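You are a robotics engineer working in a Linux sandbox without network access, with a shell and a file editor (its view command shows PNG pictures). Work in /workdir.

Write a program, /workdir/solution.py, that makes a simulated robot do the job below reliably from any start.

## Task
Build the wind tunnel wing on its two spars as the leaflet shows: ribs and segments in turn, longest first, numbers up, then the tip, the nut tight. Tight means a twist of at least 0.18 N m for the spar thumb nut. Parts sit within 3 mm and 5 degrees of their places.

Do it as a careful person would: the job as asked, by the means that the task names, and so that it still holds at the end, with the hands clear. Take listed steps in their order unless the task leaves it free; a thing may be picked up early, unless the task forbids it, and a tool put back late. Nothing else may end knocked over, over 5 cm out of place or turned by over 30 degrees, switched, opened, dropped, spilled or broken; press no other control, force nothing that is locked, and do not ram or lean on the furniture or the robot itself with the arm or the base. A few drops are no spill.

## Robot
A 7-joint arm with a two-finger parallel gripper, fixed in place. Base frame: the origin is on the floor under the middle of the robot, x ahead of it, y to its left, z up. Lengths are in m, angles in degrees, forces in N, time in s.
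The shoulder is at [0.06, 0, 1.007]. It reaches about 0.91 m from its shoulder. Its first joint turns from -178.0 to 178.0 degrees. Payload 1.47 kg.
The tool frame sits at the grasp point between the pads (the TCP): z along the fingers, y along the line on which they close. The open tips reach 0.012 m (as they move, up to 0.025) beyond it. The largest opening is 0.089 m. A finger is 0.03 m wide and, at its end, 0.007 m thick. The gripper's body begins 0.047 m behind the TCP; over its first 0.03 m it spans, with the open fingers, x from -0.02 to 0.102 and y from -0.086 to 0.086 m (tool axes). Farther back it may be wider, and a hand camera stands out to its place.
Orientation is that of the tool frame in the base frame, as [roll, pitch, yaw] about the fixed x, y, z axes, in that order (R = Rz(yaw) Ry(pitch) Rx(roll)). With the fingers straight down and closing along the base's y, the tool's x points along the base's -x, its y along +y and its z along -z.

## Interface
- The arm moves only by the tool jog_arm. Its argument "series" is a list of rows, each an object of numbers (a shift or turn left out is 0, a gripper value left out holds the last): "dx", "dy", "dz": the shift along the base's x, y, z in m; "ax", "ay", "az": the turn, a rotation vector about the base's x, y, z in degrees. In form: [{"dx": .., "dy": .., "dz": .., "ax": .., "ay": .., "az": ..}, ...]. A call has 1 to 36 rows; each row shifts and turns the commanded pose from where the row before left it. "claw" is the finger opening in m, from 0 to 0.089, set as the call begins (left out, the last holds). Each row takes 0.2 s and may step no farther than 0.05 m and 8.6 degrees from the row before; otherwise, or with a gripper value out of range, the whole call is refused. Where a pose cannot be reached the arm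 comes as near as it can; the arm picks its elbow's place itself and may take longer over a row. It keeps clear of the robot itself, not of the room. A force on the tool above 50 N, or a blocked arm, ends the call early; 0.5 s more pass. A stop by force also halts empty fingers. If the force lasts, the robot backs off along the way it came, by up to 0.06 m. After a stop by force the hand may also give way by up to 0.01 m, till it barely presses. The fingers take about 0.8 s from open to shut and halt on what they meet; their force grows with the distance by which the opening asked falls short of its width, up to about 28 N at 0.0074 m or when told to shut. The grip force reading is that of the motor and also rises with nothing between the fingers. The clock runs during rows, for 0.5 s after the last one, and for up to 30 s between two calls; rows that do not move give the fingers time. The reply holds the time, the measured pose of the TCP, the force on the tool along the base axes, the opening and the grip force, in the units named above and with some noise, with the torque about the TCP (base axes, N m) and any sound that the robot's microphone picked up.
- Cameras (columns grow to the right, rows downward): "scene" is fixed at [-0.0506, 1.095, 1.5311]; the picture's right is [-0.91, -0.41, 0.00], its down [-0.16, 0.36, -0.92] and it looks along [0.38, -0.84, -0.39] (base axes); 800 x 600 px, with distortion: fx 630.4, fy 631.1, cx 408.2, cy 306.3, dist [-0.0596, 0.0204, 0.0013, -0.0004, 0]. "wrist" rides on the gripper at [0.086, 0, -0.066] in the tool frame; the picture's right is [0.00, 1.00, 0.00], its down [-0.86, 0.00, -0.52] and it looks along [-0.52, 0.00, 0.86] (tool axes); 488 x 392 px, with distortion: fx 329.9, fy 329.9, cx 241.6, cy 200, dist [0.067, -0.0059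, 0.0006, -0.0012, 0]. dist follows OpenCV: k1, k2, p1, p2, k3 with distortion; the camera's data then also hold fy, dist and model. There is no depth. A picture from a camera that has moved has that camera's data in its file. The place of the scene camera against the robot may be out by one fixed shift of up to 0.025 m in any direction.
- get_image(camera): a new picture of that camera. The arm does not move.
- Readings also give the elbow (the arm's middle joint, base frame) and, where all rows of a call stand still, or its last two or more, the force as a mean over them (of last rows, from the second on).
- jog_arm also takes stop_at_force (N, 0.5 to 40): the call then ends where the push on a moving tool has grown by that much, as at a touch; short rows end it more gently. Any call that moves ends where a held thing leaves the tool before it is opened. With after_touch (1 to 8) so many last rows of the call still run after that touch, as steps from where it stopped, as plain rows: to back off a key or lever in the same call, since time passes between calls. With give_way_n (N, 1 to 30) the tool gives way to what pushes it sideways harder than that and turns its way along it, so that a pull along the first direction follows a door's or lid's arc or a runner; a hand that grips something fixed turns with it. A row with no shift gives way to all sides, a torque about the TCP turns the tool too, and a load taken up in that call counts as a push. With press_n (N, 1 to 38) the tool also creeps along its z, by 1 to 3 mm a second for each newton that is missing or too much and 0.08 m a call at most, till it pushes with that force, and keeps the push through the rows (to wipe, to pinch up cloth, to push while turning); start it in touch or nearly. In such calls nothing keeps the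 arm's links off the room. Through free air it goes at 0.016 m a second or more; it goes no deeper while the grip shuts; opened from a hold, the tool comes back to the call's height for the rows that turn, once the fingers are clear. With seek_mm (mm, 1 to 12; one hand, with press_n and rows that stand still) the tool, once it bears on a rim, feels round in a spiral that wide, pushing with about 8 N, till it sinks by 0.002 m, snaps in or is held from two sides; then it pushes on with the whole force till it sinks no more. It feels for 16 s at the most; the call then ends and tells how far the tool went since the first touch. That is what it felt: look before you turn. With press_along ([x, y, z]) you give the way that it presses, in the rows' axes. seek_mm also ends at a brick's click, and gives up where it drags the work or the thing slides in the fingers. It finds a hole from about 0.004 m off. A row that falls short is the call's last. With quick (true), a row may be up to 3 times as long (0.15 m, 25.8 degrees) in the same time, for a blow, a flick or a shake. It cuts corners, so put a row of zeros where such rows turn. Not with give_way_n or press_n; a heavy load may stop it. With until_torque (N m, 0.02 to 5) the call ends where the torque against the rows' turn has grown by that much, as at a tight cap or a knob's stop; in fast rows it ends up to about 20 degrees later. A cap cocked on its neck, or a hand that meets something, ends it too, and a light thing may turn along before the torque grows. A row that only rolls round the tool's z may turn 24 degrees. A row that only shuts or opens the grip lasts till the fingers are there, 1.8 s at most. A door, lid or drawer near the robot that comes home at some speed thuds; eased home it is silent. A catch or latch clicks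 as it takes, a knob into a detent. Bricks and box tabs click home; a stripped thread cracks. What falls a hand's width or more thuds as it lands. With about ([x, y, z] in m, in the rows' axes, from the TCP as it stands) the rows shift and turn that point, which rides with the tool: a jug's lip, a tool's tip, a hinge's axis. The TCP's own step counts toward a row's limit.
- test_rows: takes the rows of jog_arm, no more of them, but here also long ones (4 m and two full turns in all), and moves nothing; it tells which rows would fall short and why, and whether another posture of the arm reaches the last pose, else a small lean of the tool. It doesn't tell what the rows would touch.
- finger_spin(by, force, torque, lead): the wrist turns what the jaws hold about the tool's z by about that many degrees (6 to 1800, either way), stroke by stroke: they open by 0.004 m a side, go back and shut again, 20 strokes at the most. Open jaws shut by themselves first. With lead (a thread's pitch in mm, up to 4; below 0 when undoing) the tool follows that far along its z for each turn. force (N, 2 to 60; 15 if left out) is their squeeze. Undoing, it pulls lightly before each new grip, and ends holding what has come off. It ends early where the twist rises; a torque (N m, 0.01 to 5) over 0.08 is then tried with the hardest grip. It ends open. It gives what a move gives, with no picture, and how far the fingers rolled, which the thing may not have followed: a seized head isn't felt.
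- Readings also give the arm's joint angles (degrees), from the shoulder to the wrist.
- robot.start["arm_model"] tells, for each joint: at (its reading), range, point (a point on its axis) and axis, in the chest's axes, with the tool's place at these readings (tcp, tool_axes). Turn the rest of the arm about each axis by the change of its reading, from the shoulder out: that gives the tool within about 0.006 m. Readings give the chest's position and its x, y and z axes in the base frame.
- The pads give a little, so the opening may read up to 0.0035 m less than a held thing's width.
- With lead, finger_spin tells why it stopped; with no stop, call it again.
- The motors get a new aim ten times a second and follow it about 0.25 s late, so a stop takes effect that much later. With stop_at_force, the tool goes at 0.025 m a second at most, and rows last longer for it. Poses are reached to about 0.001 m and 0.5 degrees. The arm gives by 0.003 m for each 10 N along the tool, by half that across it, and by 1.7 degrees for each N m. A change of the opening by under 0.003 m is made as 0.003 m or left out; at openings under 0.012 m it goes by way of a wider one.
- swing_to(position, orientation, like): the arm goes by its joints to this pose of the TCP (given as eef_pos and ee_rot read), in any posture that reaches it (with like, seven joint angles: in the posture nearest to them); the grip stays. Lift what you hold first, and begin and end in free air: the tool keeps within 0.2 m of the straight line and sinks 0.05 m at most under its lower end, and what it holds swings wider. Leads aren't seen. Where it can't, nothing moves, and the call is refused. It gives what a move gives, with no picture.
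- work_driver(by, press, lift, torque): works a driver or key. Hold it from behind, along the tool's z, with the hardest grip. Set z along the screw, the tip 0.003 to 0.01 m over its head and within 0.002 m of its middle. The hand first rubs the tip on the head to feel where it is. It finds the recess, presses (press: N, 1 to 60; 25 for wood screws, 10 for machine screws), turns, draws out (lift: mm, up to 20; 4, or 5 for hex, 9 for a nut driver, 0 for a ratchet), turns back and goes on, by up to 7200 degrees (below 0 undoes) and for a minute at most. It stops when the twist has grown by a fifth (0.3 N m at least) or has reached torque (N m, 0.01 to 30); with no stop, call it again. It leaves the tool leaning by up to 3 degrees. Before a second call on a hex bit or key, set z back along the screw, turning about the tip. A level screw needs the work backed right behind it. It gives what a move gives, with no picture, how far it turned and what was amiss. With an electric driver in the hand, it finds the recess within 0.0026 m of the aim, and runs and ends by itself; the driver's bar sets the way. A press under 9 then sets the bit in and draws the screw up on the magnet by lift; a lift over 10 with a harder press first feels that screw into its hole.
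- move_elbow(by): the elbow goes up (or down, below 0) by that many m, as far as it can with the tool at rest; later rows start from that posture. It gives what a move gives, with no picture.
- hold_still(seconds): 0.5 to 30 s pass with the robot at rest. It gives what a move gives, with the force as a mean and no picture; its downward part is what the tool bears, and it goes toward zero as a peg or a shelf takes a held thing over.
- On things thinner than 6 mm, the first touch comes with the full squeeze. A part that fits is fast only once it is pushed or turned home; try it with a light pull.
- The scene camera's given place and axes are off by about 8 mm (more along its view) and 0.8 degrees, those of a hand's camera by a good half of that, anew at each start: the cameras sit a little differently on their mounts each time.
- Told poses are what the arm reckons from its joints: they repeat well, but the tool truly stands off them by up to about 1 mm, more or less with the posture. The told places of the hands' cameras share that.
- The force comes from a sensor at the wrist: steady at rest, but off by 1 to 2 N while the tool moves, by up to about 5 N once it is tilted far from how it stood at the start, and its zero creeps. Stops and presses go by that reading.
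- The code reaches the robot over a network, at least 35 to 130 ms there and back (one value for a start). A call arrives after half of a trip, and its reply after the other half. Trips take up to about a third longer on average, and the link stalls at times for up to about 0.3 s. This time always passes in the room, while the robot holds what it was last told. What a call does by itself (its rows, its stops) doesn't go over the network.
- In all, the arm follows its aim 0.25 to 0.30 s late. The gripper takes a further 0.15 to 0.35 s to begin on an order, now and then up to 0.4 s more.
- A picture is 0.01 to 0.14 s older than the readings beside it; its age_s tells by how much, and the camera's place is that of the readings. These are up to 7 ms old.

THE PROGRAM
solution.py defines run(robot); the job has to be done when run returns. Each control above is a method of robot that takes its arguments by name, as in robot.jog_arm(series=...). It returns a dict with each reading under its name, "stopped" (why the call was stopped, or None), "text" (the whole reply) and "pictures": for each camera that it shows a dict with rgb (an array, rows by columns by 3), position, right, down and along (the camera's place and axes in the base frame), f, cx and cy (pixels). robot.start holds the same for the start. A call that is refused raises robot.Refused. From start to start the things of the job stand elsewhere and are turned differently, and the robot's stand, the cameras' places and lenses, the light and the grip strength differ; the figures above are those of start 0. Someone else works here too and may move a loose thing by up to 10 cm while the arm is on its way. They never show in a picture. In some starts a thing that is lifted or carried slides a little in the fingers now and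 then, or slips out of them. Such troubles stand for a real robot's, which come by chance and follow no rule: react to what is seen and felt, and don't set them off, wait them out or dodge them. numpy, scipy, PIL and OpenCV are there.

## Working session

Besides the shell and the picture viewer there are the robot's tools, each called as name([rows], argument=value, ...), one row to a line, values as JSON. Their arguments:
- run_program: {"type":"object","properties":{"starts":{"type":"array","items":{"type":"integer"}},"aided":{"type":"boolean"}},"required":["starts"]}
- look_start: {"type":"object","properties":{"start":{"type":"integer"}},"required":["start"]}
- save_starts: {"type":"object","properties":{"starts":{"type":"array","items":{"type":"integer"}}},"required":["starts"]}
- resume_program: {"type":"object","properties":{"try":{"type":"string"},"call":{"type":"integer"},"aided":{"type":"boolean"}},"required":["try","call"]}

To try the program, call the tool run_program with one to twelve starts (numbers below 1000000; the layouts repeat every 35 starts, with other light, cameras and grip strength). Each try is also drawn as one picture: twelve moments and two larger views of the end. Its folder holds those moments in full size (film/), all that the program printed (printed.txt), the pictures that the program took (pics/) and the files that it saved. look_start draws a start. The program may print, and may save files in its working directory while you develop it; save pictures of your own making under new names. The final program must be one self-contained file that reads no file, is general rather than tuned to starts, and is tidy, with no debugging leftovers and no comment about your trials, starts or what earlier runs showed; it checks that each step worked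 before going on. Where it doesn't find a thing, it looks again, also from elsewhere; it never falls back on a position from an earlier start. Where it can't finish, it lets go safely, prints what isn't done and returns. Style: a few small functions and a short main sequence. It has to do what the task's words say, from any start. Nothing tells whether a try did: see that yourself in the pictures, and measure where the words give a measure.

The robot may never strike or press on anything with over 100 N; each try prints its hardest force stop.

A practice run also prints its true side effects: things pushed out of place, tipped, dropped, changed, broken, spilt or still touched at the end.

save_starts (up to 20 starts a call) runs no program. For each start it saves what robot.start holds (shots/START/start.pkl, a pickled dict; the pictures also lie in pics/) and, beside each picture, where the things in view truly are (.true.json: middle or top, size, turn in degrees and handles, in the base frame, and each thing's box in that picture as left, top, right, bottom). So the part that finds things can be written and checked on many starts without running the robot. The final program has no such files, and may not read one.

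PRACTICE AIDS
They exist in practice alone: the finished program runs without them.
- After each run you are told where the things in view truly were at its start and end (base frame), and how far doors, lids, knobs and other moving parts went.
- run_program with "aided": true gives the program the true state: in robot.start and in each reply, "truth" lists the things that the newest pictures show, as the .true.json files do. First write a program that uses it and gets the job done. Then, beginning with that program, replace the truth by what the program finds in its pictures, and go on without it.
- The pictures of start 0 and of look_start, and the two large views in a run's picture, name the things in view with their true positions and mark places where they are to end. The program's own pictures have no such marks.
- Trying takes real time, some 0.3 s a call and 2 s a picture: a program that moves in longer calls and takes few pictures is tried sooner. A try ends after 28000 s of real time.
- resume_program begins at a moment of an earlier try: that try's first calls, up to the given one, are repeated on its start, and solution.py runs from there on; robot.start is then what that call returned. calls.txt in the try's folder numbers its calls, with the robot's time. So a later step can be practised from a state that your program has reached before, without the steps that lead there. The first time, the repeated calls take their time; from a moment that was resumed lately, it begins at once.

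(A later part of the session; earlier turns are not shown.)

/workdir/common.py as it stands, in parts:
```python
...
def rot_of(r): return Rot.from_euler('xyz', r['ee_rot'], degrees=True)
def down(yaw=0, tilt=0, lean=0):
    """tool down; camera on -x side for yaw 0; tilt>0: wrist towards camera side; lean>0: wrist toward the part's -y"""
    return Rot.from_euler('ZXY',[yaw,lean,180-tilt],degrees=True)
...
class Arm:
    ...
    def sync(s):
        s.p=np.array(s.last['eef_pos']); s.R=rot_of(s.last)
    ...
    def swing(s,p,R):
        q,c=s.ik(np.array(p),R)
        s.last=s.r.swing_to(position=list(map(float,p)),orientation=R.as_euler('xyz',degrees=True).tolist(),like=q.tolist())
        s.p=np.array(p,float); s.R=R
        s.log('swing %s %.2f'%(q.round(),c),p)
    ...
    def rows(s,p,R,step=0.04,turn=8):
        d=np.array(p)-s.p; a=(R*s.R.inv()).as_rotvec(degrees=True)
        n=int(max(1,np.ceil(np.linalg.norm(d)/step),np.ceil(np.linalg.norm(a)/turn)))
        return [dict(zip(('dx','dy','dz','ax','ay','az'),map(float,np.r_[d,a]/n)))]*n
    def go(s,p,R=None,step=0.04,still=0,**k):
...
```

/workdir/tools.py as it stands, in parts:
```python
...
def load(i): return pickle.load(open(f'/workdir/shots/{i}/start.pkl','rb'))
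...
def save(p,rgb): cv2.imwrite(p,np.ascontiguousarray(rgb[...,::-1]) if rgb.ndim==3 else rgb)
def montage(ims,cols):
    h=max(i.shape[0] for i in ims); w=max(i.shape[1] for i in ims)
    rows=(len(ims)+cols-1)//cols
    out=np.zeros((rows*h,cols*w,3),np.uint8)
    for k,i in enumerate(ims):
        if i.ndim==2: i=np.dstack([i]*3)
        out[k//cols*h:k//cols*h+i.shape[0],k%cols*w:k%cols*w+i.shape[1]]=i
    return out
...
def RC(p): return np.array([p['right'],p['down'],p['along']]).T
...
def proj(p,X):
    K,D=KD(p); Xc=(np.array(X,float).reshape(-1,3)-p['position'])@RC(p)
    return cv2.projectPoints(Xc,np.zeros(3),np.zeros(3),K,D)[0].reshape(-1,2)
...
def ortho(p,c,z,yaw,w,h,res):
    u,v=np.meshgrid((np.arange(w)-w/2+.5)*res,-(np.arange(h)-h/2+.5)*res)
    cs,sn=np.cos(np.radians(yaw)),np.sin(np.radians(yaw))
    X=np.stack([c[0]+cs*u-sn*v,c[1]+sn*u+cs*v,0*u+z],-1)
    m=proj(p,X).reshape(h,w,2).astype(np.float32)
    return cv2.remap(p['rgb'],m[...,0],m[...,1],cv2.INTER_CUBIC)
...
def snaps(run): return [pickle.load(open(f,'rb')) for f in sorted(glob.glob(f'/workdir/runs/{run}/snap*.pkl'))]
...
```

View /workdir/tmp/m1.png

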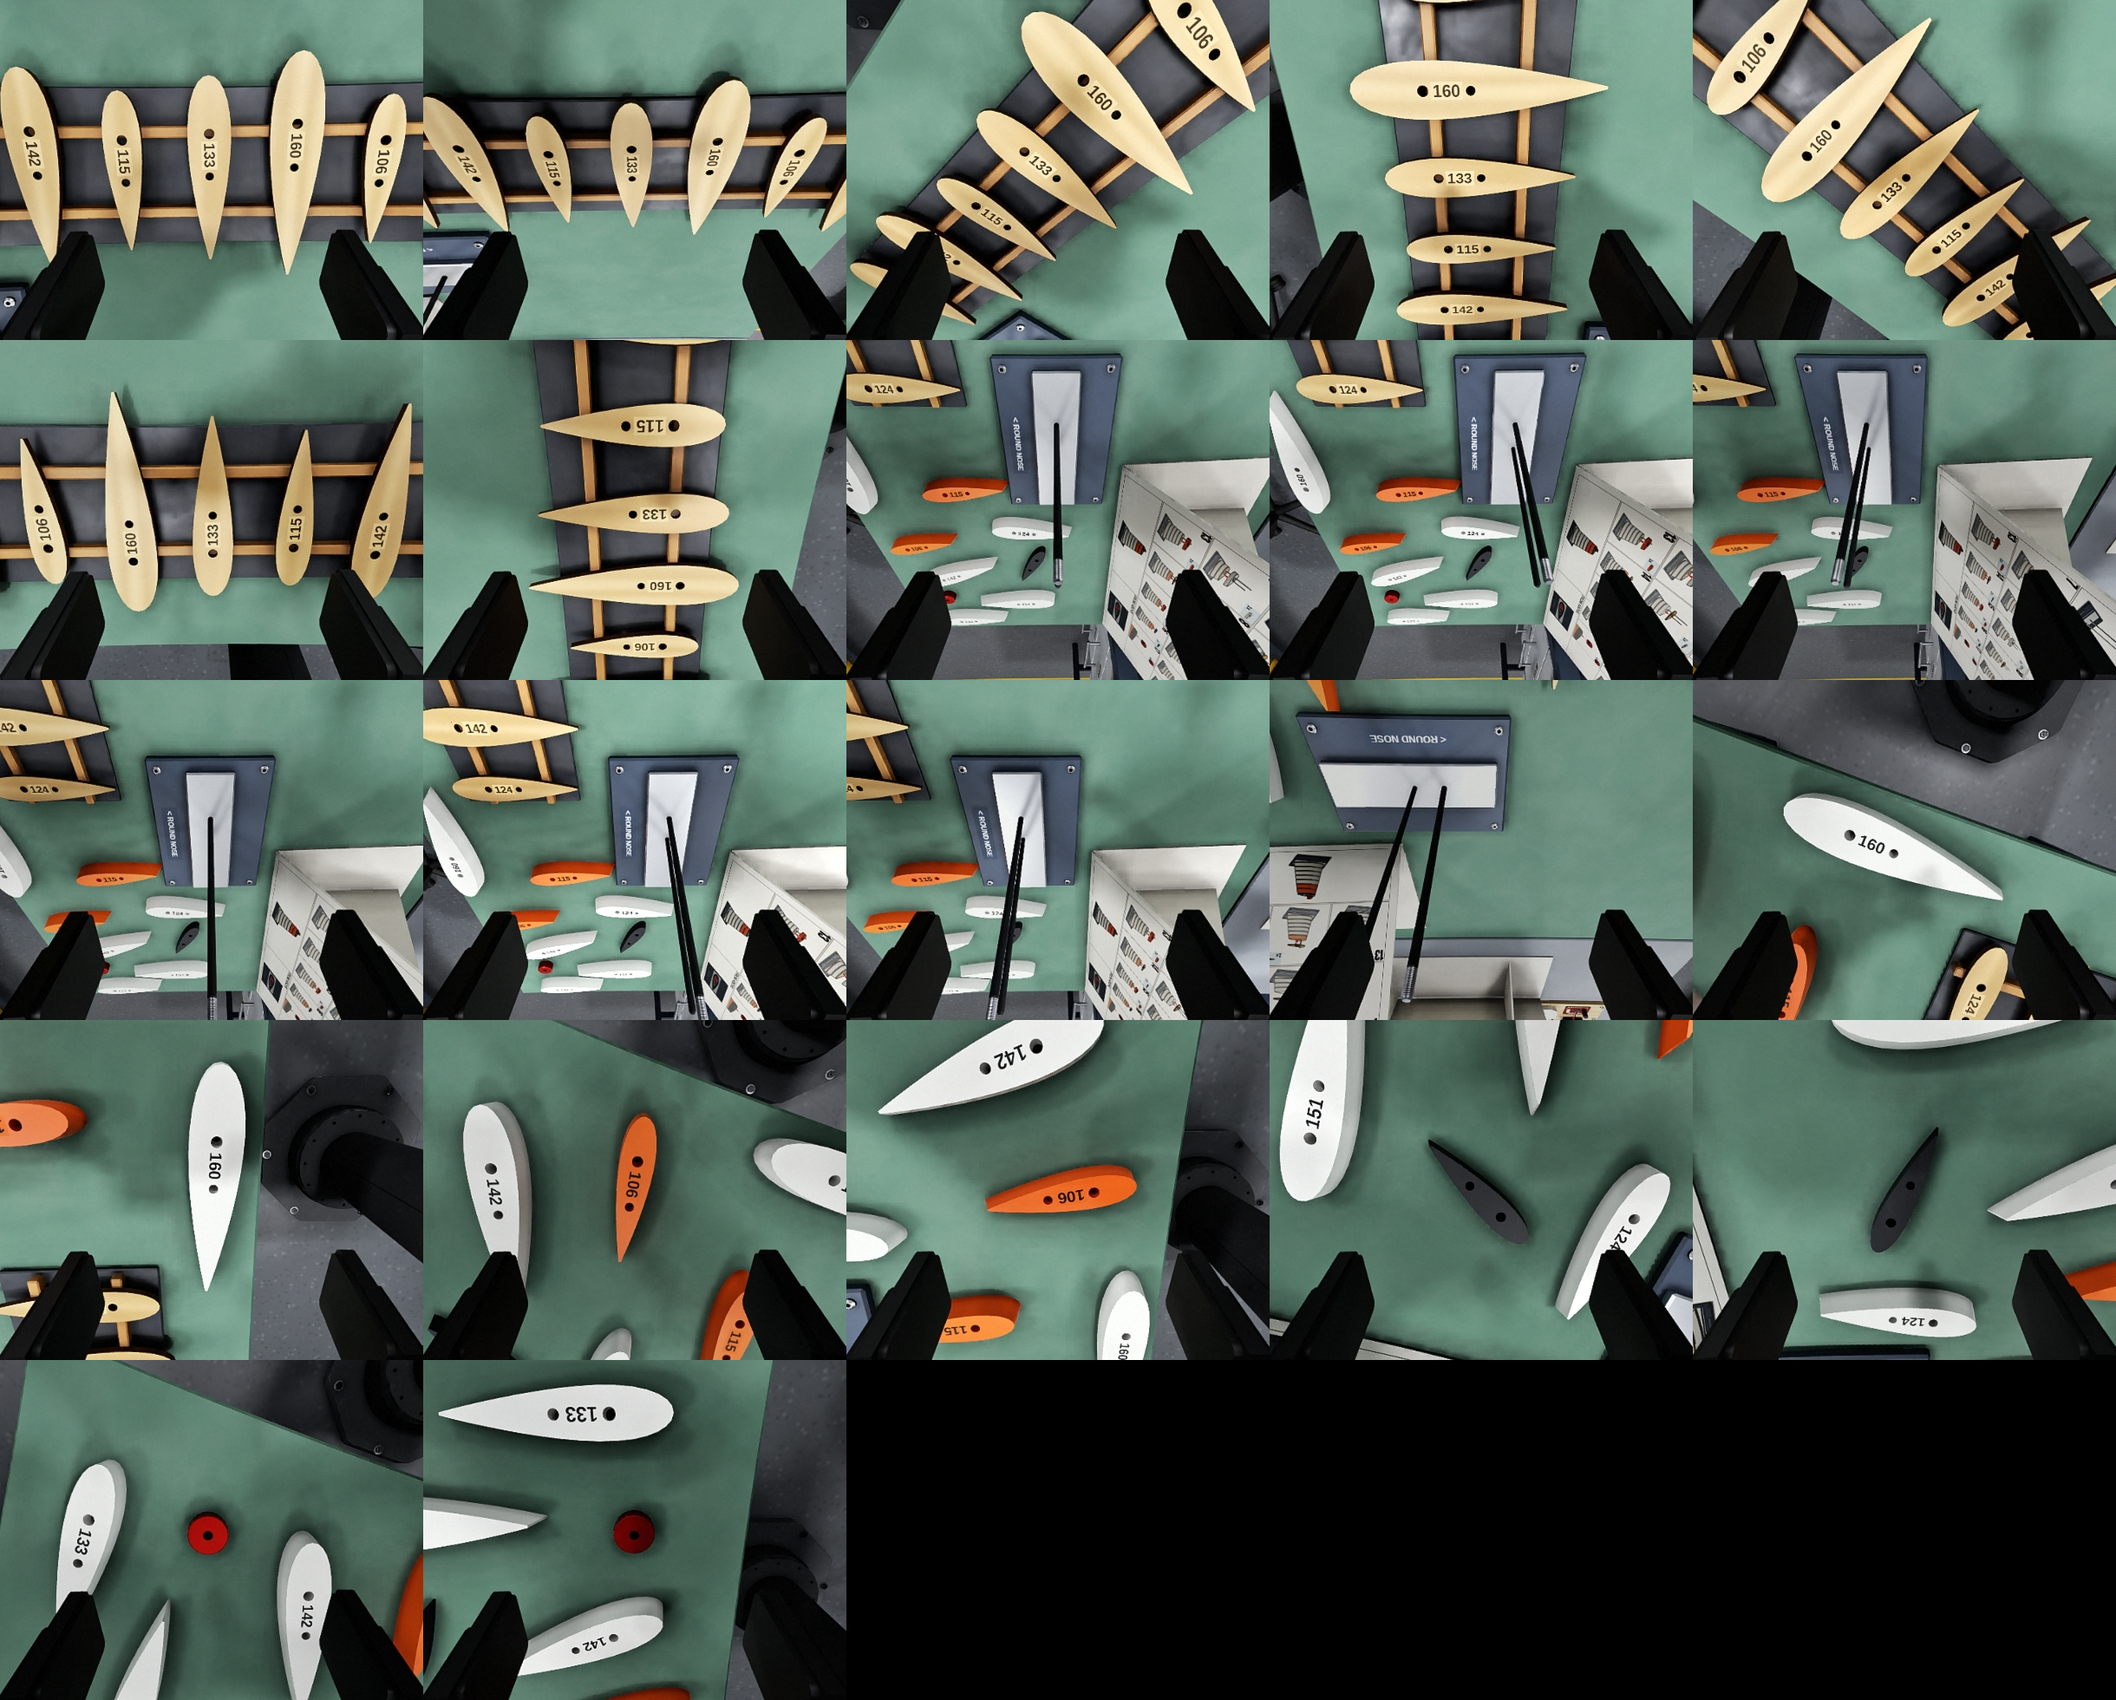

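```bash
cd /workdir; cat > tmp/geo.py <<'E'
import sys; sys.path.insert(0,'/workdir')
from tools import *
from scipy.spatial.transform import Rotation as Rot
from scipy.optimize import least_squares
from scipy.ndimage import map_coordinates, gaussian_filter1d
ORD='first second third fourth fifth sixth seventh'.split()
def project(p,X,m):
    R=RC(p); Xc=((X-p['position'])@R-m[:3])@Rot.from_rotvec(m[3:]).as_matrix()
    x,y=Xc[:,0]/Xc[:,2],Xc[:,1]/Xc[:,2]; k1,k2,p1,p2,k3=p['dist']; r=x*x+y*y; g=1+k1*r+k2*r*r
    return np.c_[p['f']*(x*g+2*p1*x*y+p2*(r+2*x*x))+p['cx'],p['fy']*(y*g+p1*(r+2*y*y)+2*p2*x*y)+p['cy']]
def foil(c,G):
    u=(1-np.cos(np.linspace(0,np.pi,19)))/2
    y=5*G['t']*c*(0.2969*np.sqrt(u)-0.126*u-0.3516*u**2+0.2843*u**3-0.1036*u**4)+G['te']*u+G['add']*(u>0)
    return np.c_[np.r_[u,u[::-1]]*c-G['h']*c,np.r_[-y,y[::-1]]]
def samples(poly,z):
    a,b=np.r_[poly[:18],poly[19:-1]],np.r_[poly[1:19],poly[20:]]
    P=np.concatenate([a+(b-a)*f for f in (.17,.5,.83)]);T=np.tile(b-a,(3,1));T/=np.linalg.norm(T,axis=1)[:,None]
    return np.c_[P,np.full(len(P),z)],np.c_[T,np.zeros(len(P))]
def model(kind,c,G):
    h={'rib':.005,'seg':.021,'tip':.012}[kind]; ct=c-{'rib':0,'seg':G['tap'],'tip':G['tap2']}[kind]
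    P,T=samples(foil(ct,G),h);K=[0]*len(P)
    if kind!='rib':
        P2,T2=samples(foil(c,G),0);P=np.r_[P,P2];T=np.r_[T,T2];K+=[1]*len(P2)
    a=np.linspace(0,2*np.pi,16,endpoint=False)
    for x,r in ((0,G['r1']),(G['sp'],G['r2'])):
        P=np.r_[P,np.c_[x+r*np.cos(a),r*np.sin(a),0*a+h]];T=np.r_[T,np.c_[np.sin(a),-np.cos(a),0*a]];K+=[2]*16
    return P,T,np.array(K)
def place(P,q,z):
    return Rot.from_rotvec([0,0,q[2]]).apply(P)+[q[0],q[1],z]
def find(p,uv,n,L):
    s=np.arange(-L-2,L+2.01,0.25); g=(uv[:,None]+s[None,:,None]*n[:,None]).astype(np.float32)
    pr=cv2.remap(p['lin'],g[...,0],g[...,1],cv2.INTER_CUBIC)
    d=np.linalg.norm(gaussian_filter1d(pr,2.4,axis=1,order=1),axis=2)*4
    k=np.argmax((d*np.exp(-.5*(s/L)**2))[:,8:-8],1)+8;i=np.arange(len(k))
    for _ in range(3): k=np.clip(k+(d[i,k+1]>d[i,k])-(d[i,k-1]>d[i,k]).astype(int),2,len(s)-3)
    a,b,c=d[i,k-1],d[i,k],d[i,k+1]
    return s[k]+0.25*np.clip((a-c)/(2*(a-2*b+c)-1e-9),-1,1),b
def free(uv):
    u,v=uv.T
    return (u>4)&(u<484)&(v>4)&(v<388)&~((v>250)&((u<130)|(u>350)))
def run(name,idx,gamma=1,fitG=True):
    S=snaps(name); G=dict(t=.22,te=.0005,add=0,h=.28,tap=.009,tap2=.008,r1=.0033,r2=.0028,sp=.03)
    parts={};views=[]
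    for i in idx:
        p,l,tr=S[i];p['lin']=((p['rgb']/255.)**gamma).astype(np.float32);views.append(p)
        for t in tr:
            if 'nut' in t['name']: continue
            kind='rib' if 'rib' in t['name'] else 'seg' if 'seg' in t['name'] else 'tip'
            c=t['size'][0];y=np.radians(t['yaw'])
            parts.setdefault(t['name'],dict(kind=kind,c=c,z=.744 if kind=='rib' else .73,q=np.array([t['centre'][0]-.22*c*np.cos(y),t['centre'][1]-.22*c*np.sin(y),y]),v=[]))['v'].append(p)
    m=np.zeros(6);bias=0;names=list(parts);gk=list(G)
    for it,L in enumerate((14,10,6,4,3,2,2,2)):
        obs=[]
        for j,nm in enumerate(names):
            t=parts[nm];P,T,K=model(t['kind'],t['c'],G);X=place(P,t['q'],t['z']);X2=place(P+T*1e-4,t['q'],t['z'])
            for p in t['v']:
                uv=project(p,X,m);d=project(p,X2,m)-uv;n=np.c_[-d[:,1],d[:,0]]/np.linalg.norm(d,axis=1)[:,None]
                N=np.cross(X2-X,[0,0,1]);ok=free(uv)&((K!=1)|(np.sum(N*(p['position']-X),1)>0))&((K!=2)|(L<5))&((X-p['position'])@p['along']>.07)
                if ok.sum()<50: continue
                o,g=find(p,uv[ok],n[ok],L)
                obs.append((j,p,ok,uv[ok]+o[:,None]*n[ok],n[ok],np.clip(g/.08,0,1)))
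        fg=fitG and it>=4
        def res(x,sep=False):
            GG=dict(zip(gk,x[7:7+len(gk)])) if fg else G;out=[]
            M={j:model(parts[n]['kind'],parts[n]['c'],GG) for j,n in enumerate(names)}
            for j,p,ok,tg,n,w in obs:
                q=x[7+len(gk)+3*j:][:3];sg=-1 if parts[names[j]]['kind']=='tip' else 1
                out.append(w*(np.sum((project(p,place(M[j][0][ok],q,parts[names[j]]['z']),x[:6])-tg)*n,1)+x[6]*sg))
            return out if sep else np.r_[np.concatenate(out),(x-x0)*1]
        x0=np.r_[m,bias,list(G.values()),np.concatenate([parts[n]['q'] for n in names])]
        r=least_squares(res,x0,loss='cauchy',f_scale=max(.3,L/6),x_scale='jac',max_nfev=8);x=r.x
        m=x[:6];bias=x[6]
        if fg: G=dict(zip(gk,x[7:]))
        for j,n in enumerate(names): parts[n]['q']=x[7+len(gk)+3*j:][:3]
    print('mount',m[:3]*1000,np.degrees(m[3:]),'bias',bias,'med',np.median(abs(r.fun)));print({k:round(float(v),5) for k,v in G.items()})
    for o,e in zip(obs,res(x,True)): print(f'{names[o[0]][:-4]}:{np.median(abs(e)):.2f}',end=' ')
    print()
    return m,parts,G
if __name__=='__main__':
    run('006_start2',range(7))
    run('006_start2',range(7),2.2)
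    run('006_start2',list(range(7))+list(range(14,22)))
    out=[]
    for i in range(35):
        s=load(i);R=Rot.from_euler('xyz',s['ee_rot'],degrees=True).as_matrix();w=s['pictures']['wrist']
        out.append(np.r_[R.T@(w['position']-s['eef_pos']),R.T@w['along'],R.T@w['right'],w['f'],w['fy'],w['cx'],w['cy'],w['dist']])
    print(np.mean(out,0),np.std(out,0),sep='\n')
E
time python3 tmp/geo.py
```

```text
mount [-1.2335  1.0878 -2.3145] [0.4409 0.2226 0.1376] bias 0.19008830803553986 med 0.13872503134405467
{'t': 0.21778, 'te': 0.00036, 'add': 6e-05, 'h': 0.27823, 'tap': 0.009, 'tap2': 0.008, 'r1': 0.00352, 'r2': 0.00301, 'sp': 0.02986}
first wing:0.14 first wing:0.22 first wing:0.13 first wing:0.16 first wing:0.11 first wing:0.17 first wing:0.11 third wing:0.13 third wing:0.33 third wing:0.14 third wing:0.12 third wing:0.07 third wing:0.15 fourth wing:0.18 fourth wing:0.18 fourth wing:0.13 fourth wing:0.10 fourth wing:0.09 fourth wing:0.21 fourth wing:0.11 sixth wing:0.15 sixth wing:0.19 sixth wing:0.17 sixth wing:0.12 sixth wing:0.08 sixth wing:0.23 sixth wing:0.17 seventh wing:0.14 seventh wing:0.18 seventh wing:0.10 seventh wing:0.17 seventh wing:0.11 seventh wing:0.11 
mount [-1.2392  1.0567 -1.9176] [0.4377 0.2259 0.1248] bias 0.03695167911880317 med 0.14022303127507763
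{'t': 0.21765, 'te': 0.00034, 'add': 4e-05, 'h': 0.27799, 'tap': 0.009, 'tap2': 0.008, 'r1': 0.00355, 'r2': 0.00306, 'sp': 0.0298}
first wing:0.15 first wing:0.22 first wing:0.13 first wing:0.14 first wing:0.11 first wing:0.18 first wing:0.09 third wing:0.14 third wing:0.36 third wing:0.12 third wing:0.11 third wing:0.07 third wing:0.14 fourth wing:0.18 fourth wing:0.22 fourth wing:0.12 fourth wing:0.11 fourth wing:0.11 fourth wing:0.21 fourth wing:0.09 sixth wing:0.16 sixth wing:0.23 sixth wing:0.18 sixth wing:0.13 sixth wing:0.08 sixth wing:0.27 sixth wing:0.16 seventh wing:0.16 seventh wing:0.18 seventh wing:0.09 seventh wing:0.15 seventh wing:0.11 seventh wing:0.11 
mount [-0.9075  1.1093 -3.2908] [0.4497 0.135  0.2852] bias 0.05973869660926903 med 0.14488544945093748
{'t': 0.21813, 'te': 0.0006, 'add': 0.0001, 'h': 0.28013, 'tap': 0.00901, 'tap2': 0.0059, 'r1': 0.00347, 'r2': 0.00296, 'sp': 0.03001}
first wing:0.15 first wing:0.25 first wing:0.14 first wing:0.14 first wing:0.13 first wing:0.15 first wing:0.14 first wing seg:0.09 first wing seg:0.19 first wing seg:0.17 first wing seg:0.20 second wing seg:0.19 second wing seg:0.27 second wing seg:0.13 second wing seg:0.12 third wing:0.13 third wing:0.20 third wing:0.18 third wing:0.12 third wing:0.08 third wing:0.12 third wing seg:0.16 third wing seg:0.33 third wing seg:0.17 third wing seg:0.13 third wing seg:0.15 third wing seg:0.10 fourth wing:0.16 fourth wing:0.19 fourth wing:0.14 fourth wing:0.10 fourth wing:0.11 fourth wing:0.18 fourth wing:0.13 fourth wing seg:0.11 fourth wing seg:0.11 fifth wing seg:0.10 fifth wing seg:0.10 sixth wing:0.15 sixth wing:0.21 sixth wing:0.19 sixth wing:0.12 sixth wing:0.08 sixth wing:0.23 sixth wing:0.17 sixth wing seg:0.14 sixth wing seg:0.24 seventh wing:0.16 seventh wing:0.19 seventh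 wing:0.14 seventh wing:0.16 seventh wing:0.09 seventh wing:0.11 seventh wing seg:0.33 seventh wing seg:0.20 wing:0.14 wing:0.15 
[  0.0865  -0.0001  -0.0671  -0.5173   0.0001   0.8558   0.0003   1.       0.0001 329.9    329.9    241.6    200.       0.067   -0.0059   0.0006  -0.0012   0.    ]
[0.0004 0.0003 0.0002 0.0008 0.0011 0.0005 0.001  0.     0.0011 0.     0.     0.     0.     0.     0.     0.     0.     0.    ]
real	0m40.557s
user	0m51.397s
sys	0m0.200s
```

```bash
cd /workdir; cat > tmp/spar.py <<'E'
import sys; sys.path.insert(0,'/workdir');sys.path.insert(0,'/workdir/tmp')
from geo import *
S=snaps('006_start2')
m=np.r_[np.array([-1.0,1.1,-2.6])/1000,np.radians([.44,.2,.15])]
for p,l,t in S[:12]:
    R=Rot.from_euler('xyz',l['ee_rot'],degrees=True).as_matrix()
    print(R.T@(p['position']-l['eef_pos']),R.T@p['along'],R.T@p['right'])
def cor(p):
    q=dict(p);R=RC(p);q['position']=p['position']+R@m[:3];R=R@Rot.from_rotvec(m[3:]).as_matrix();q['right'],q['down'],q['along']=R.T;return q
V=[cor(S[i][0]) for i in (7,8,9,13)]
ims=[]
for p,c in zip(V,((243,270),(318,265),(165,265),(163,350))):
    ims.append(cv2.resize(p['rgb'][c[1]-45:c[1]+35,c[0]-30:c[0]+30],None,fx=8,fy=8,interpolation=cv2.INTER_CUBIC))
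for i,c in ((20,(240,200)),(21,(243,198))):
    ims.append(cv2.resize(S[i][0]['rgb'][c[1]-40:c[1]+40,c[0]-30:c[0]+30],None,fx=8,fy=8,interpolation=cv2.INTER_CUBIC))
save('tmp/m1.png',montage(ims,4))
pickle.dump(V,open('tmp/V.pkl','wb'))
E
python3 tmp/spar.py
```

```text
[ 0.0872 -0.0002 -0.0669] [-0.5164  0.      0.8563] [-0.0006  1.     -0.0004]
[ 0.0866 -0.     -0.0668] [-0.517  -0.0009  0.8561] [-0.0016  1.      0.    ]
[ 0.0866 -0.0003 -0.0669] [-0.5168  0.0005  0.8561] [ 0.0002  1.     -0.0004]
[ 0.0864 -0.0004 -0.0672] [-0.5173 -0.0006  0.8557] [-0.0008  1.      0.0002]
[ 0.086   0.0002 -0.0671] [-0.5168 -0.0016  0.8561] [-0.0014  1.      0.0011]
[ 0.0861  0.0002 -0.067 ] [-0.5174 -0.0006  0.8558] [-0.0008  1.      0.0003]
[ 0.0869  0.0003 -0.0671] [-0.5169  0.0009  0.856 ] [-0.0004  1.     -0.0014]
[ 0.086  0.    -0.067] [-0.5171 -0.0005  0.8559] [-0.0013  1.     -0.0002]
[ 0.0862 -0.0003 -0.0665] [-0.517  -0.0005  0.856 ] [-0.0014  1.     -0.0001]
[ 0.086  -0.0004 -0.0666] [-0.5169 -0.0005  0.8561] [-0.0014  1.     -0.0001]
[ 0.0864 -0.0004 -0.0672] [-0.5169 -0.0006  0.856 ] [-0.0012  1.      0.    ]
[ 0.0861 -0.0004 -0.0669] [-0.5167 -0.0006  0.8562] [-0.0016  1.     -0.0001]
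```

View /workdir/tmp/m1.png

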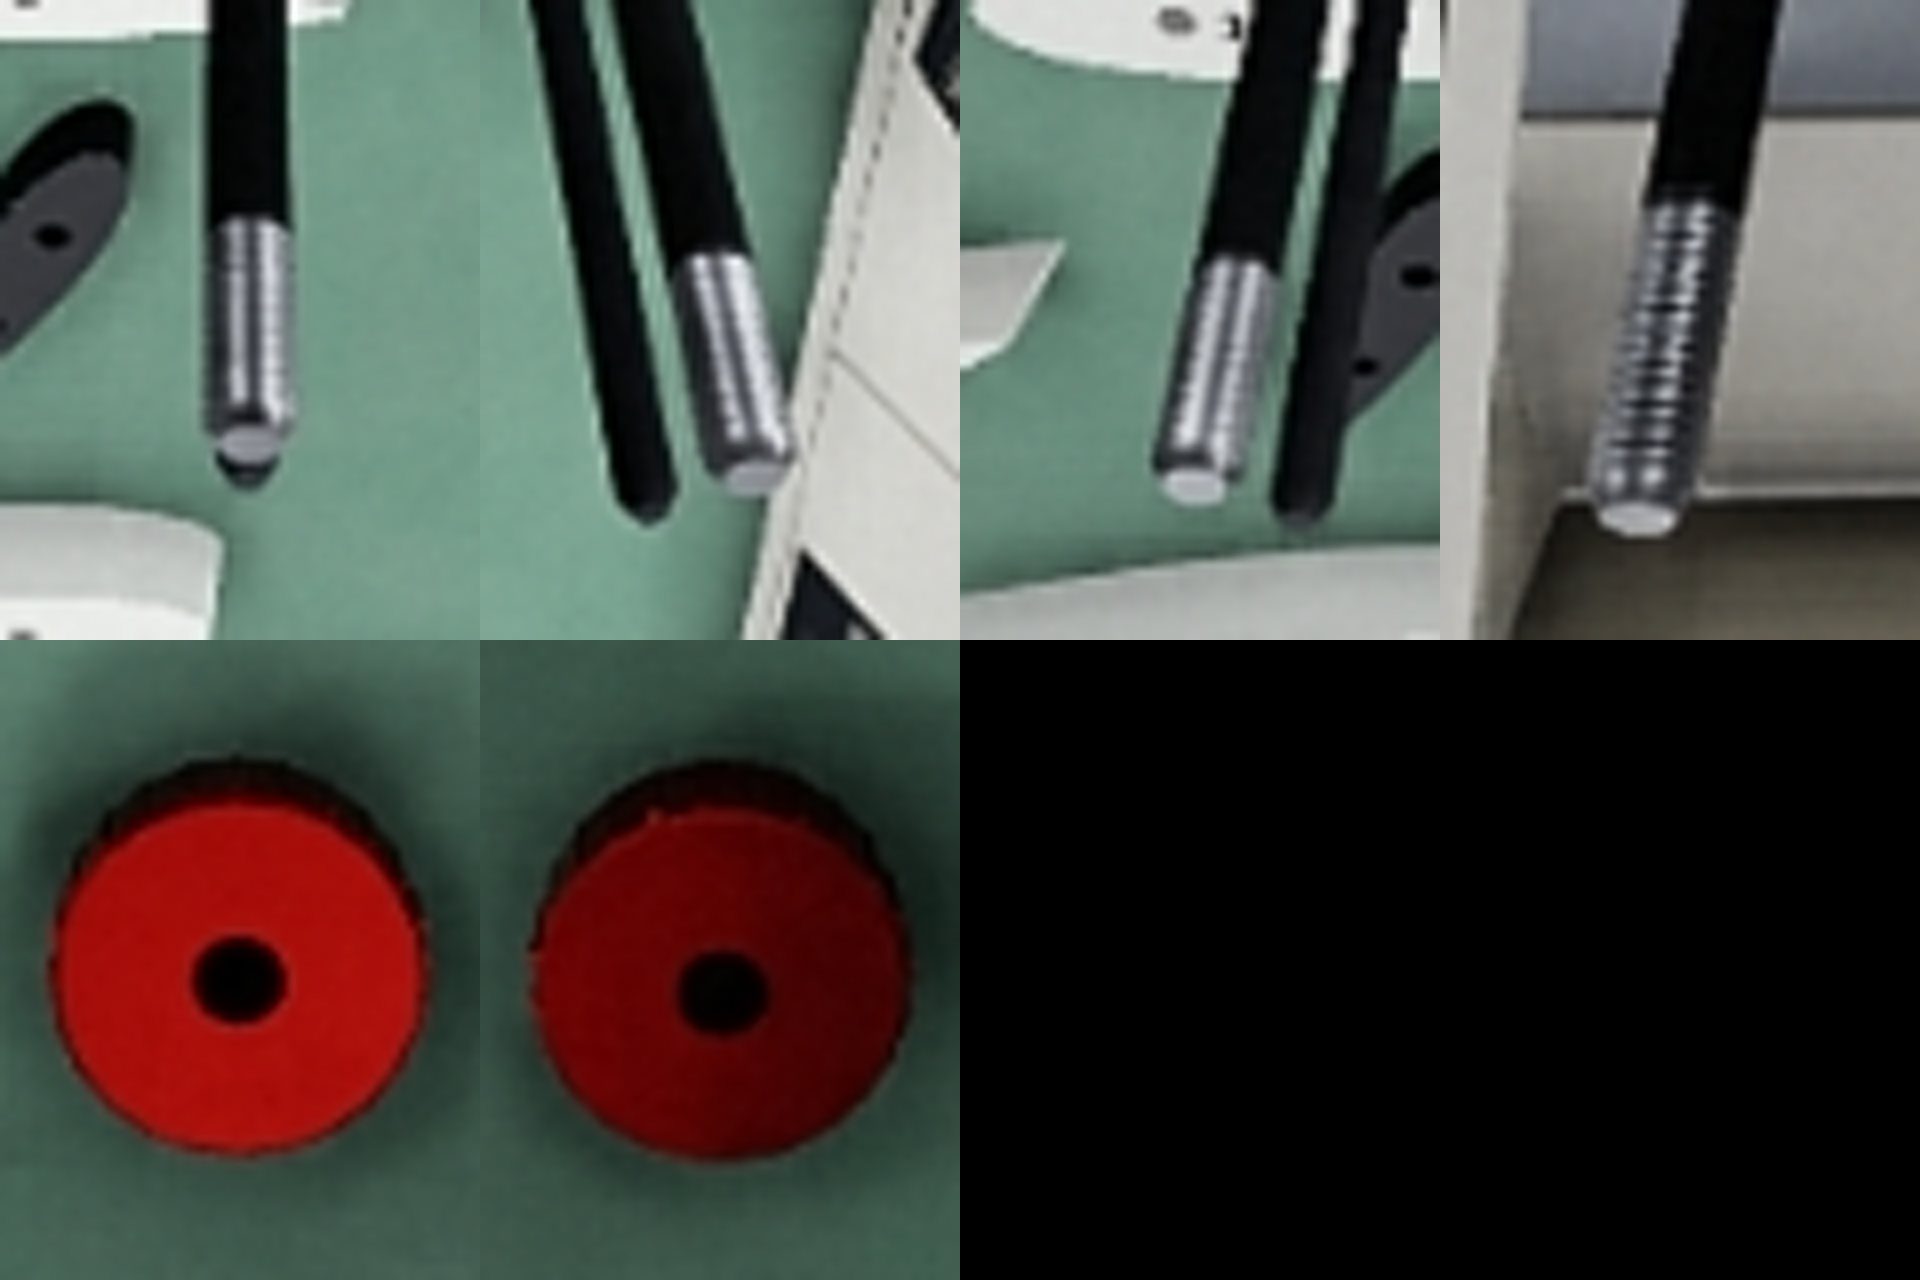

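```bash
cd /workdir; cat > tmp/spar2.py <<'E'
import sys; sys.path.insert(0,'/workdir');sys.path.insert(0,'/workdir/tmp')
from geo import *
S=snaps('006_start2')
m=np.r_[np.array([-1.0,1.1,-2.6])/1000,np.radians([.44,.2,.15])]
def cor(p):
    q=dict(p);R=RC(p);q['position']=p['position']+R@m[:3];R=R@Rot.from_rotvec(m[3:]).as_matrix();q['right'],q['down'],q['along']=R.T
    q['lin']=(p['rgb']/255.).astype(np.float32);return q
V=[cor(S[i][0]) for i in (7,8,9,13)]
C=((243,270),(318,265),(165,265),(163,350))
f=lambda k,x,y:np.array([C[k][0]-30+(x-480*k+.5)/8-.5,C[k][1]-45+(y+.5)/8-.5])
F=tri(V,[f(0,248,442),f(1,754,476),f(2,1194,484),f(3,1638,519)]);print('front top',F)
Rr=tri(V[:3],[f(0,247,480),f(1,649,512),f(2,1298,519)]);print('rear top',Rr)
print('silver',tri(V,[f(0,250,232),f(1,712,265),f(2,1240,270),f(3,1695,205)]))
V=[cor(S[i][0]) for i in (8,9,11,12,13)]
for c,r0 in ((F[0],.0025),(Rr[0],.002)):
    x=np.r_[c[:2],0,0,r0]
    z=np.linspace(.76,.925,60)
    def pts(x,p):
        A=np.c_[x[0]+x[2]*(z-.93),x[1]+x[3]*(z-.93),z];v=A[0]-p['position'];n=np.array([-v[1],v[0],0])/np.hypot(*v[:2])
        return proj(p,np.r_[A+n*x[4],A-n*x[4]])
    for L in (3,2,2):
        obs=[]
        for p in V:
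            uv=pts(x,p);d=uv[59]-uv[0];n=np.tile(np.array([-d[1],d[0]])/np.linalg.norm(d),(120,1));ok=free(uv)
            o,g=find(p,uv,n,L);obs.append((p,uv+o[:,None]*n,n,ok*np.clip(g/.08,0,1)))
        r=least_squares(lambda x:np.concatenate([w*np.sum((pts(x,p)-t)*n,1) for p,t,n,w in obs]),x,loss='cauchy',f_scale=.3,x_scale='jac');x=r.x
    print(x*1000,np.median(abs(r.fun)))
a=ortho(cor(S[10][0]),F[0][:2],0.744,90,1000,640,0.00025)
b=ortho(cor(S[13][0]),F[0][:2],0.744,90,1000,640,0.00025)
c=ortho(cor(S[3][0]),(0.491,0.129),0.744,0,1000,640,0.0002)
d=ortho(cor(S[6][0]),(0.491,0.129),0.744,0,1000,640,0.0002)
save('tmp/m1.png',montage([a,b,c,d],2))
E
python3 tmp/spar2.py
```

```text
front top (array([ 0.6509, -0.0854,  0.9547]), [array([-0.2, -0.6]), array([ 0.6, -0. ]), array([-0.4, -0.7]), array([-1.2,  1.2])])
rear top (array([ 0.651 , -0.1166,  0.9371]), [array([-0.2, -0.3]), array([0.2, 0.5]), array([ 0.1, -0.1])])
silver (array([ 0.6511, -0.0856,  0.9379]), [array([-0.3, -0.7]), array([ 0.3, -0.1]), array([-0.2, -0.4]), array([-1.1,  1.2])])
[651.1116 -85.2628   1.9816   1.4209   2.7808] 0.18906124970046673
[ 650.978  -115.5223    1.2935   -2.0004    2.2762] 0.2750708963470784
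```

View /workdir/tmp/m1.png

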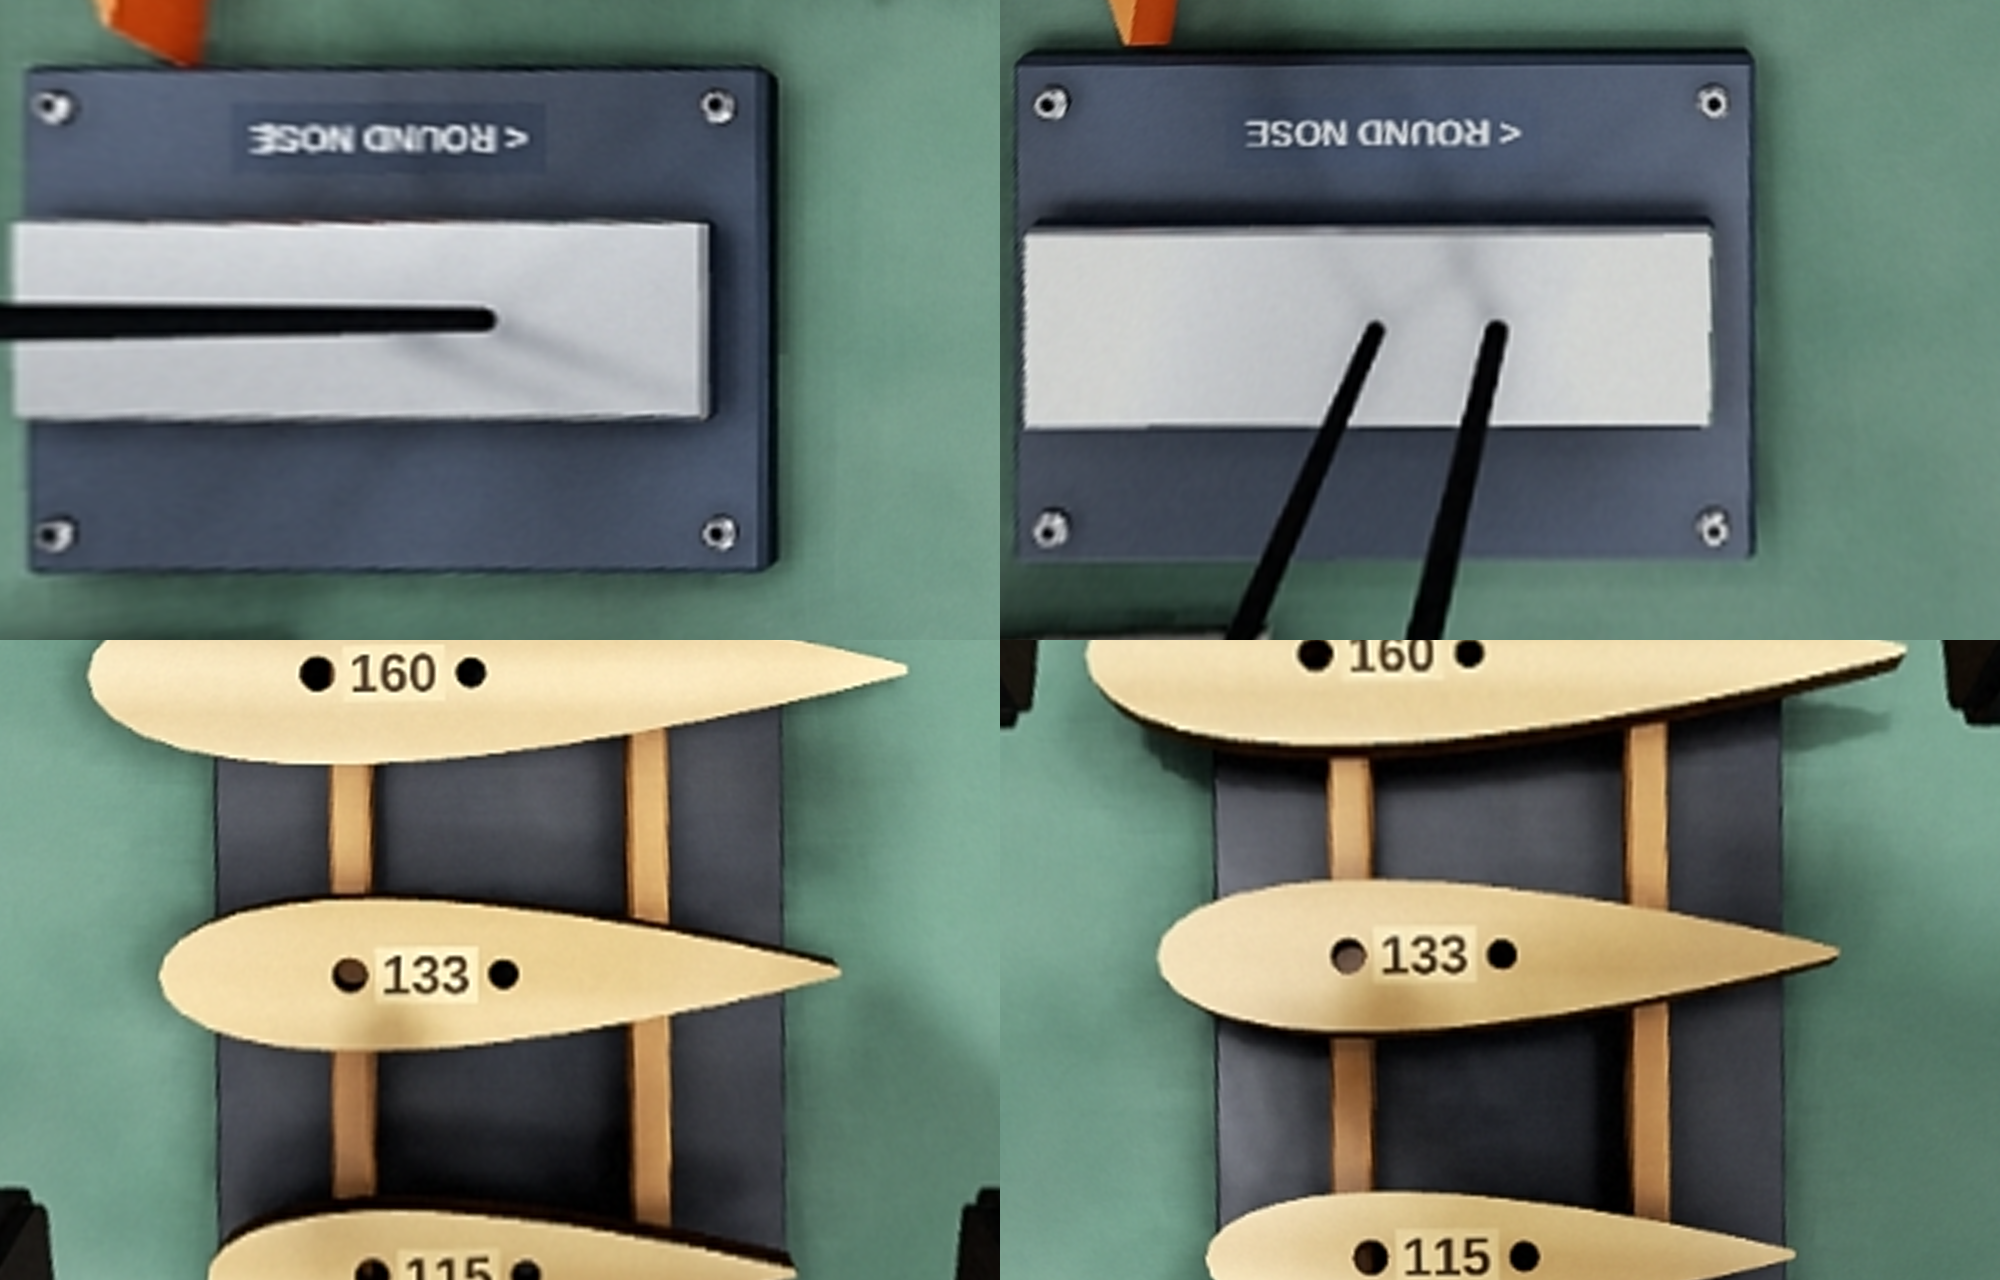

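```bash
cd /workdir; cat common.py > solution.py; cat >> solution.py <<'E'
def reach(p,R):
    V=np.array(p)-[0.06,0,1.007]; z=R.apply([0,0,1]); a=0.247-V@z; rho=np.sqrt(V@V-(V@z)**2)
    return np.hypot(rho-0.076,a)
def run(robot):
    a=Arm(robot)
    R=down(-90,12)
    a.swing([0.55,0.15,1.05],R)
    a.go([0.65,0.12,0.98],R)
    for i in range(4):
        a.sync(); a.go([0.65,0.12,0.98],R)
    for i in range(3): print(robot.hold_still(seconds=0.5)['eef_pos'])
    for d in ([0.0005,0,0],[0.0005,0,0],[0.0005,0,0],[-0.0005,0,0],[-0.0005,0,0],[-0.0005,0,0],[0,0.0005,0],[0,0.0005,0],[0,-0.0005,0],[0,-0.0005,0]):
        a.go(a.p+d)
    for i in range(8): a.go(a.p+[0,0,-0.02],step=0.005)
    a.go([0.65,0.12,0.98],R)
    for x in (0.70,0.71,0.72,0.725,0.73,0.735,0.74):
        print(reach([x,0.12,0.98],R),robot.test_rows(series=a.rows([x,0.12,0.98],R))['text'])
        a.go([x,0.12,0.98],R)
        print('   now',reach(a.last['eef_pos'],rot_of(a.last)))
    print(a.last['text'])
E
```

```text
(no output)
```

run_program(starts=[2])

```text
start 2: the program ran to its end; ended at 43 s after 42 calls; force stops 0; side effects: none; picture: runs/007_start2/film.png
truly, at the start (base frame, m): first wing rib middle [0.491, 0.188, 0.746], turned 0.0 degrees; first wing segment middle [0.39, -0.137, 0.74], turned 86.0 degrees; second wing rib middle [0.49, 0.306, 0.746], turned 0.0 degrees; second wing segment middle [0.572, -0.458, 0.741], turned -179.0 degrees; third wing rib middle [0.492, 0.011, 0.746], turned 0.0 degrees; third wing segment middle [0.481, -0.363, 0.74], turned 21.0 degrees; fourth wing rib middle [0.491, 0.129, 0.746], turned 0.0 degrees; fourth wing segment middle [0.479, -0.523, 0.74], turned 1.0 degrees; fifth wing rib middle [0.492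, -0.048, 0.746], turned 0.0 degrees; fifth wing segment middle [0.613, -0.258, 0.74], turned -6.0 degrees; sixth wing rib middle [0.491, 0.07, 0.746], turned 0.0 degrees; sixth wing segment middle [0.528, -0.18, 0.74], turned 5.0 degrees; seventh wing rib middle [0.49, 0.247, 0.746], turned 0.0 degrees; seventh wing segment middle [0.44, -0.287, 0.74], turned 10.0 degrees; wing tip middle [0.607, -0.353, 0.736], turned -117.0 degrees; spar thumb nut middle [0.437, -0.45, 0.737], turned 65.0 degrees
truly, at the end (base frame, m): first wing rib middle [0.491, 0.188, 0.746], turned 0.0 degrees; first wing segment middle [0.39, -0.137, 0.74], turned 86.0 degrees; second wing rib middle [0.49, 0.306, 0.746], turned 0.0 degrees; second wing segment middle [0.572, -0.458, 0.741], turned -179.0 degrees; third wing rib middle [0.492, 0.011, 0.746], turned 0.0 degrees; third wing segment middle [0.481, -0.363, 0.74], turned 21.0 degrees; fourth wing rib middle [0.491, 0.129, 0.746], turned 0.0 degrees; fourth wing segment middle [0.479, -0.523, 0.74], turned 1.0 degrees; fifth wing rib middle [0.492, -0.048, 0.746], turned 0.0 degrees; fifth wing segment middle [0.613, -0.258, 0.74], turned -6.0 degrees; sixth wing rib middle [0.491, 0.07, 0.746], turned 0.0 degrees; sixth wing segment middle [0.528, -0.18, 0.74], turned 5.0 degrees; seventh wing rib middle [0.49, 0.247, 0.746], turned 0.0 degrees; seventh wing segment middle [0.44, -0.287, 0.74], turned 10.0 degrees; wing tip middle [0.607, -0.353, 0.736], turned -117.0 degrees; spar thumb nut middle [0.437, -0.45, 0.737], turned 65.0 degrees
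.2] [ 0.1  0.6 -0. ]  F [0.1, -0.1, -0.3] T [-0.02, 0.02, 0.01] op 0.0889 0.0 q [ 15.  55.  -0.  33. -11.  96. -76.] t 38.9
   now 0.6467060459102968
0.6485547192148619 every row is in reach
go [0.725 0.12  0.98 ] err [-1.  -0.5 -0.7] [0.2 0.4 0. ]  F [0.0, 0.0, -0.3] T [-0.03, 0.02, 0.0] op 0.0889 0.1 q [ 15.  60.  -2.  22. -10. 100. -78.] t 40.1
   now 0.6488019955161313
0.6531085711461209 would fall short: row 1 (row 1: the arm is stretched; short by 0.006 m and 0.0 degrees; no clear posture reaches the last pose from here; it does with the tool turned by [11.0, -10.0, 2.0] degrees about the base axes)
go [0.73 0.12 0.98] err [-6.1 -0.5 -0.8] [0.1 0.4 0. ]  F [0.2, 0.0, -0.3] T [-0.03, 0.03, 0.0] op 0.0889 0.2 q [ 15.  60.  -2.  22. -10. 100. -78.] t 41.0
    t: 41.0 ['out of reach, approached as far as the arm can', "joints allow a turn about the tool's z of"]
   now 0.6487582391817199
0.6576687659695192 would fall short: row 1 (row 1: the arm is stretched; short by 0.011 m and 0.0 degrees; no clear posture reaches the last pose from here; it does with the tool turned by [11.0, -10.0, 2.0] degrees about the base axes)
go [0.735 0.12  0.98 ] err [-11.1  -0.5  -0.8] [0.1 0.4 0. ]  F [0.1, 0.1, -0.1] T [-0.03, 0.03, 0.01] op 0.0889 0.1 q [ 15.  60.  -2.  22. -10. 100. -78.] t 41.9
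    t: 41.9 ['out of reach, approached as far as the arm can', "joints allow a turn about the tool's z of"]
   now 0.6487582391817199
0.6622351755842352 would fall short: row 1 (row 1: the arm is stretched; short by 0.016 m and 0.0 degrees; no clear posture reaches the last pose from here; it does with the tool turned by [0.0, -15.0, 3.0] degrees about the base axes)
go [0.74 0.12 0.98] err [-15.8  -0.3  -1.6] [0.2 0.4 0. ]  F [0.2, 0.1, 0.0] T [-0.02, 0.02, 0.0] op 0.0889 0.1 q [ 15.  62.  -2.  20. -10. 101. -78.] t 42.8
    t: 42.8 ['out of reach, approached as far as the arm can', "joints allow a turn about the tool's z of"]
   now 0.6487315475048285
t: 42.8
eef_pos: [0.7242, 0.1197, 0.9784]
ee_rot: [-179.6, 11.8, 90.1]
contact_force: [0.2, 0.1, 0.0]
wrist_torque: [-0.02, 0.02, 0.0]
opening: 0.0889
grasp_force: 0.1
joint angles: [14.9, 61.9, -1.9, 20.0, -9.9, 101.2, -77.8]
elbow: [0.3339, 0.0711, 1.099]
out of reach, approached as far as the arm can: row 1 (row 1: the arm is stretched; short by 0.016 m and 0.0 degrees)
joints allow a turn about the tool's z of: [260.0, -100.0]
chest position: [-0.0, -0.0, 1.007]
chest axes: [[1.0, 0.0, 0.0], [0.0, 1.0, 0.0], [0.0, 0.0, 1.0]]
```

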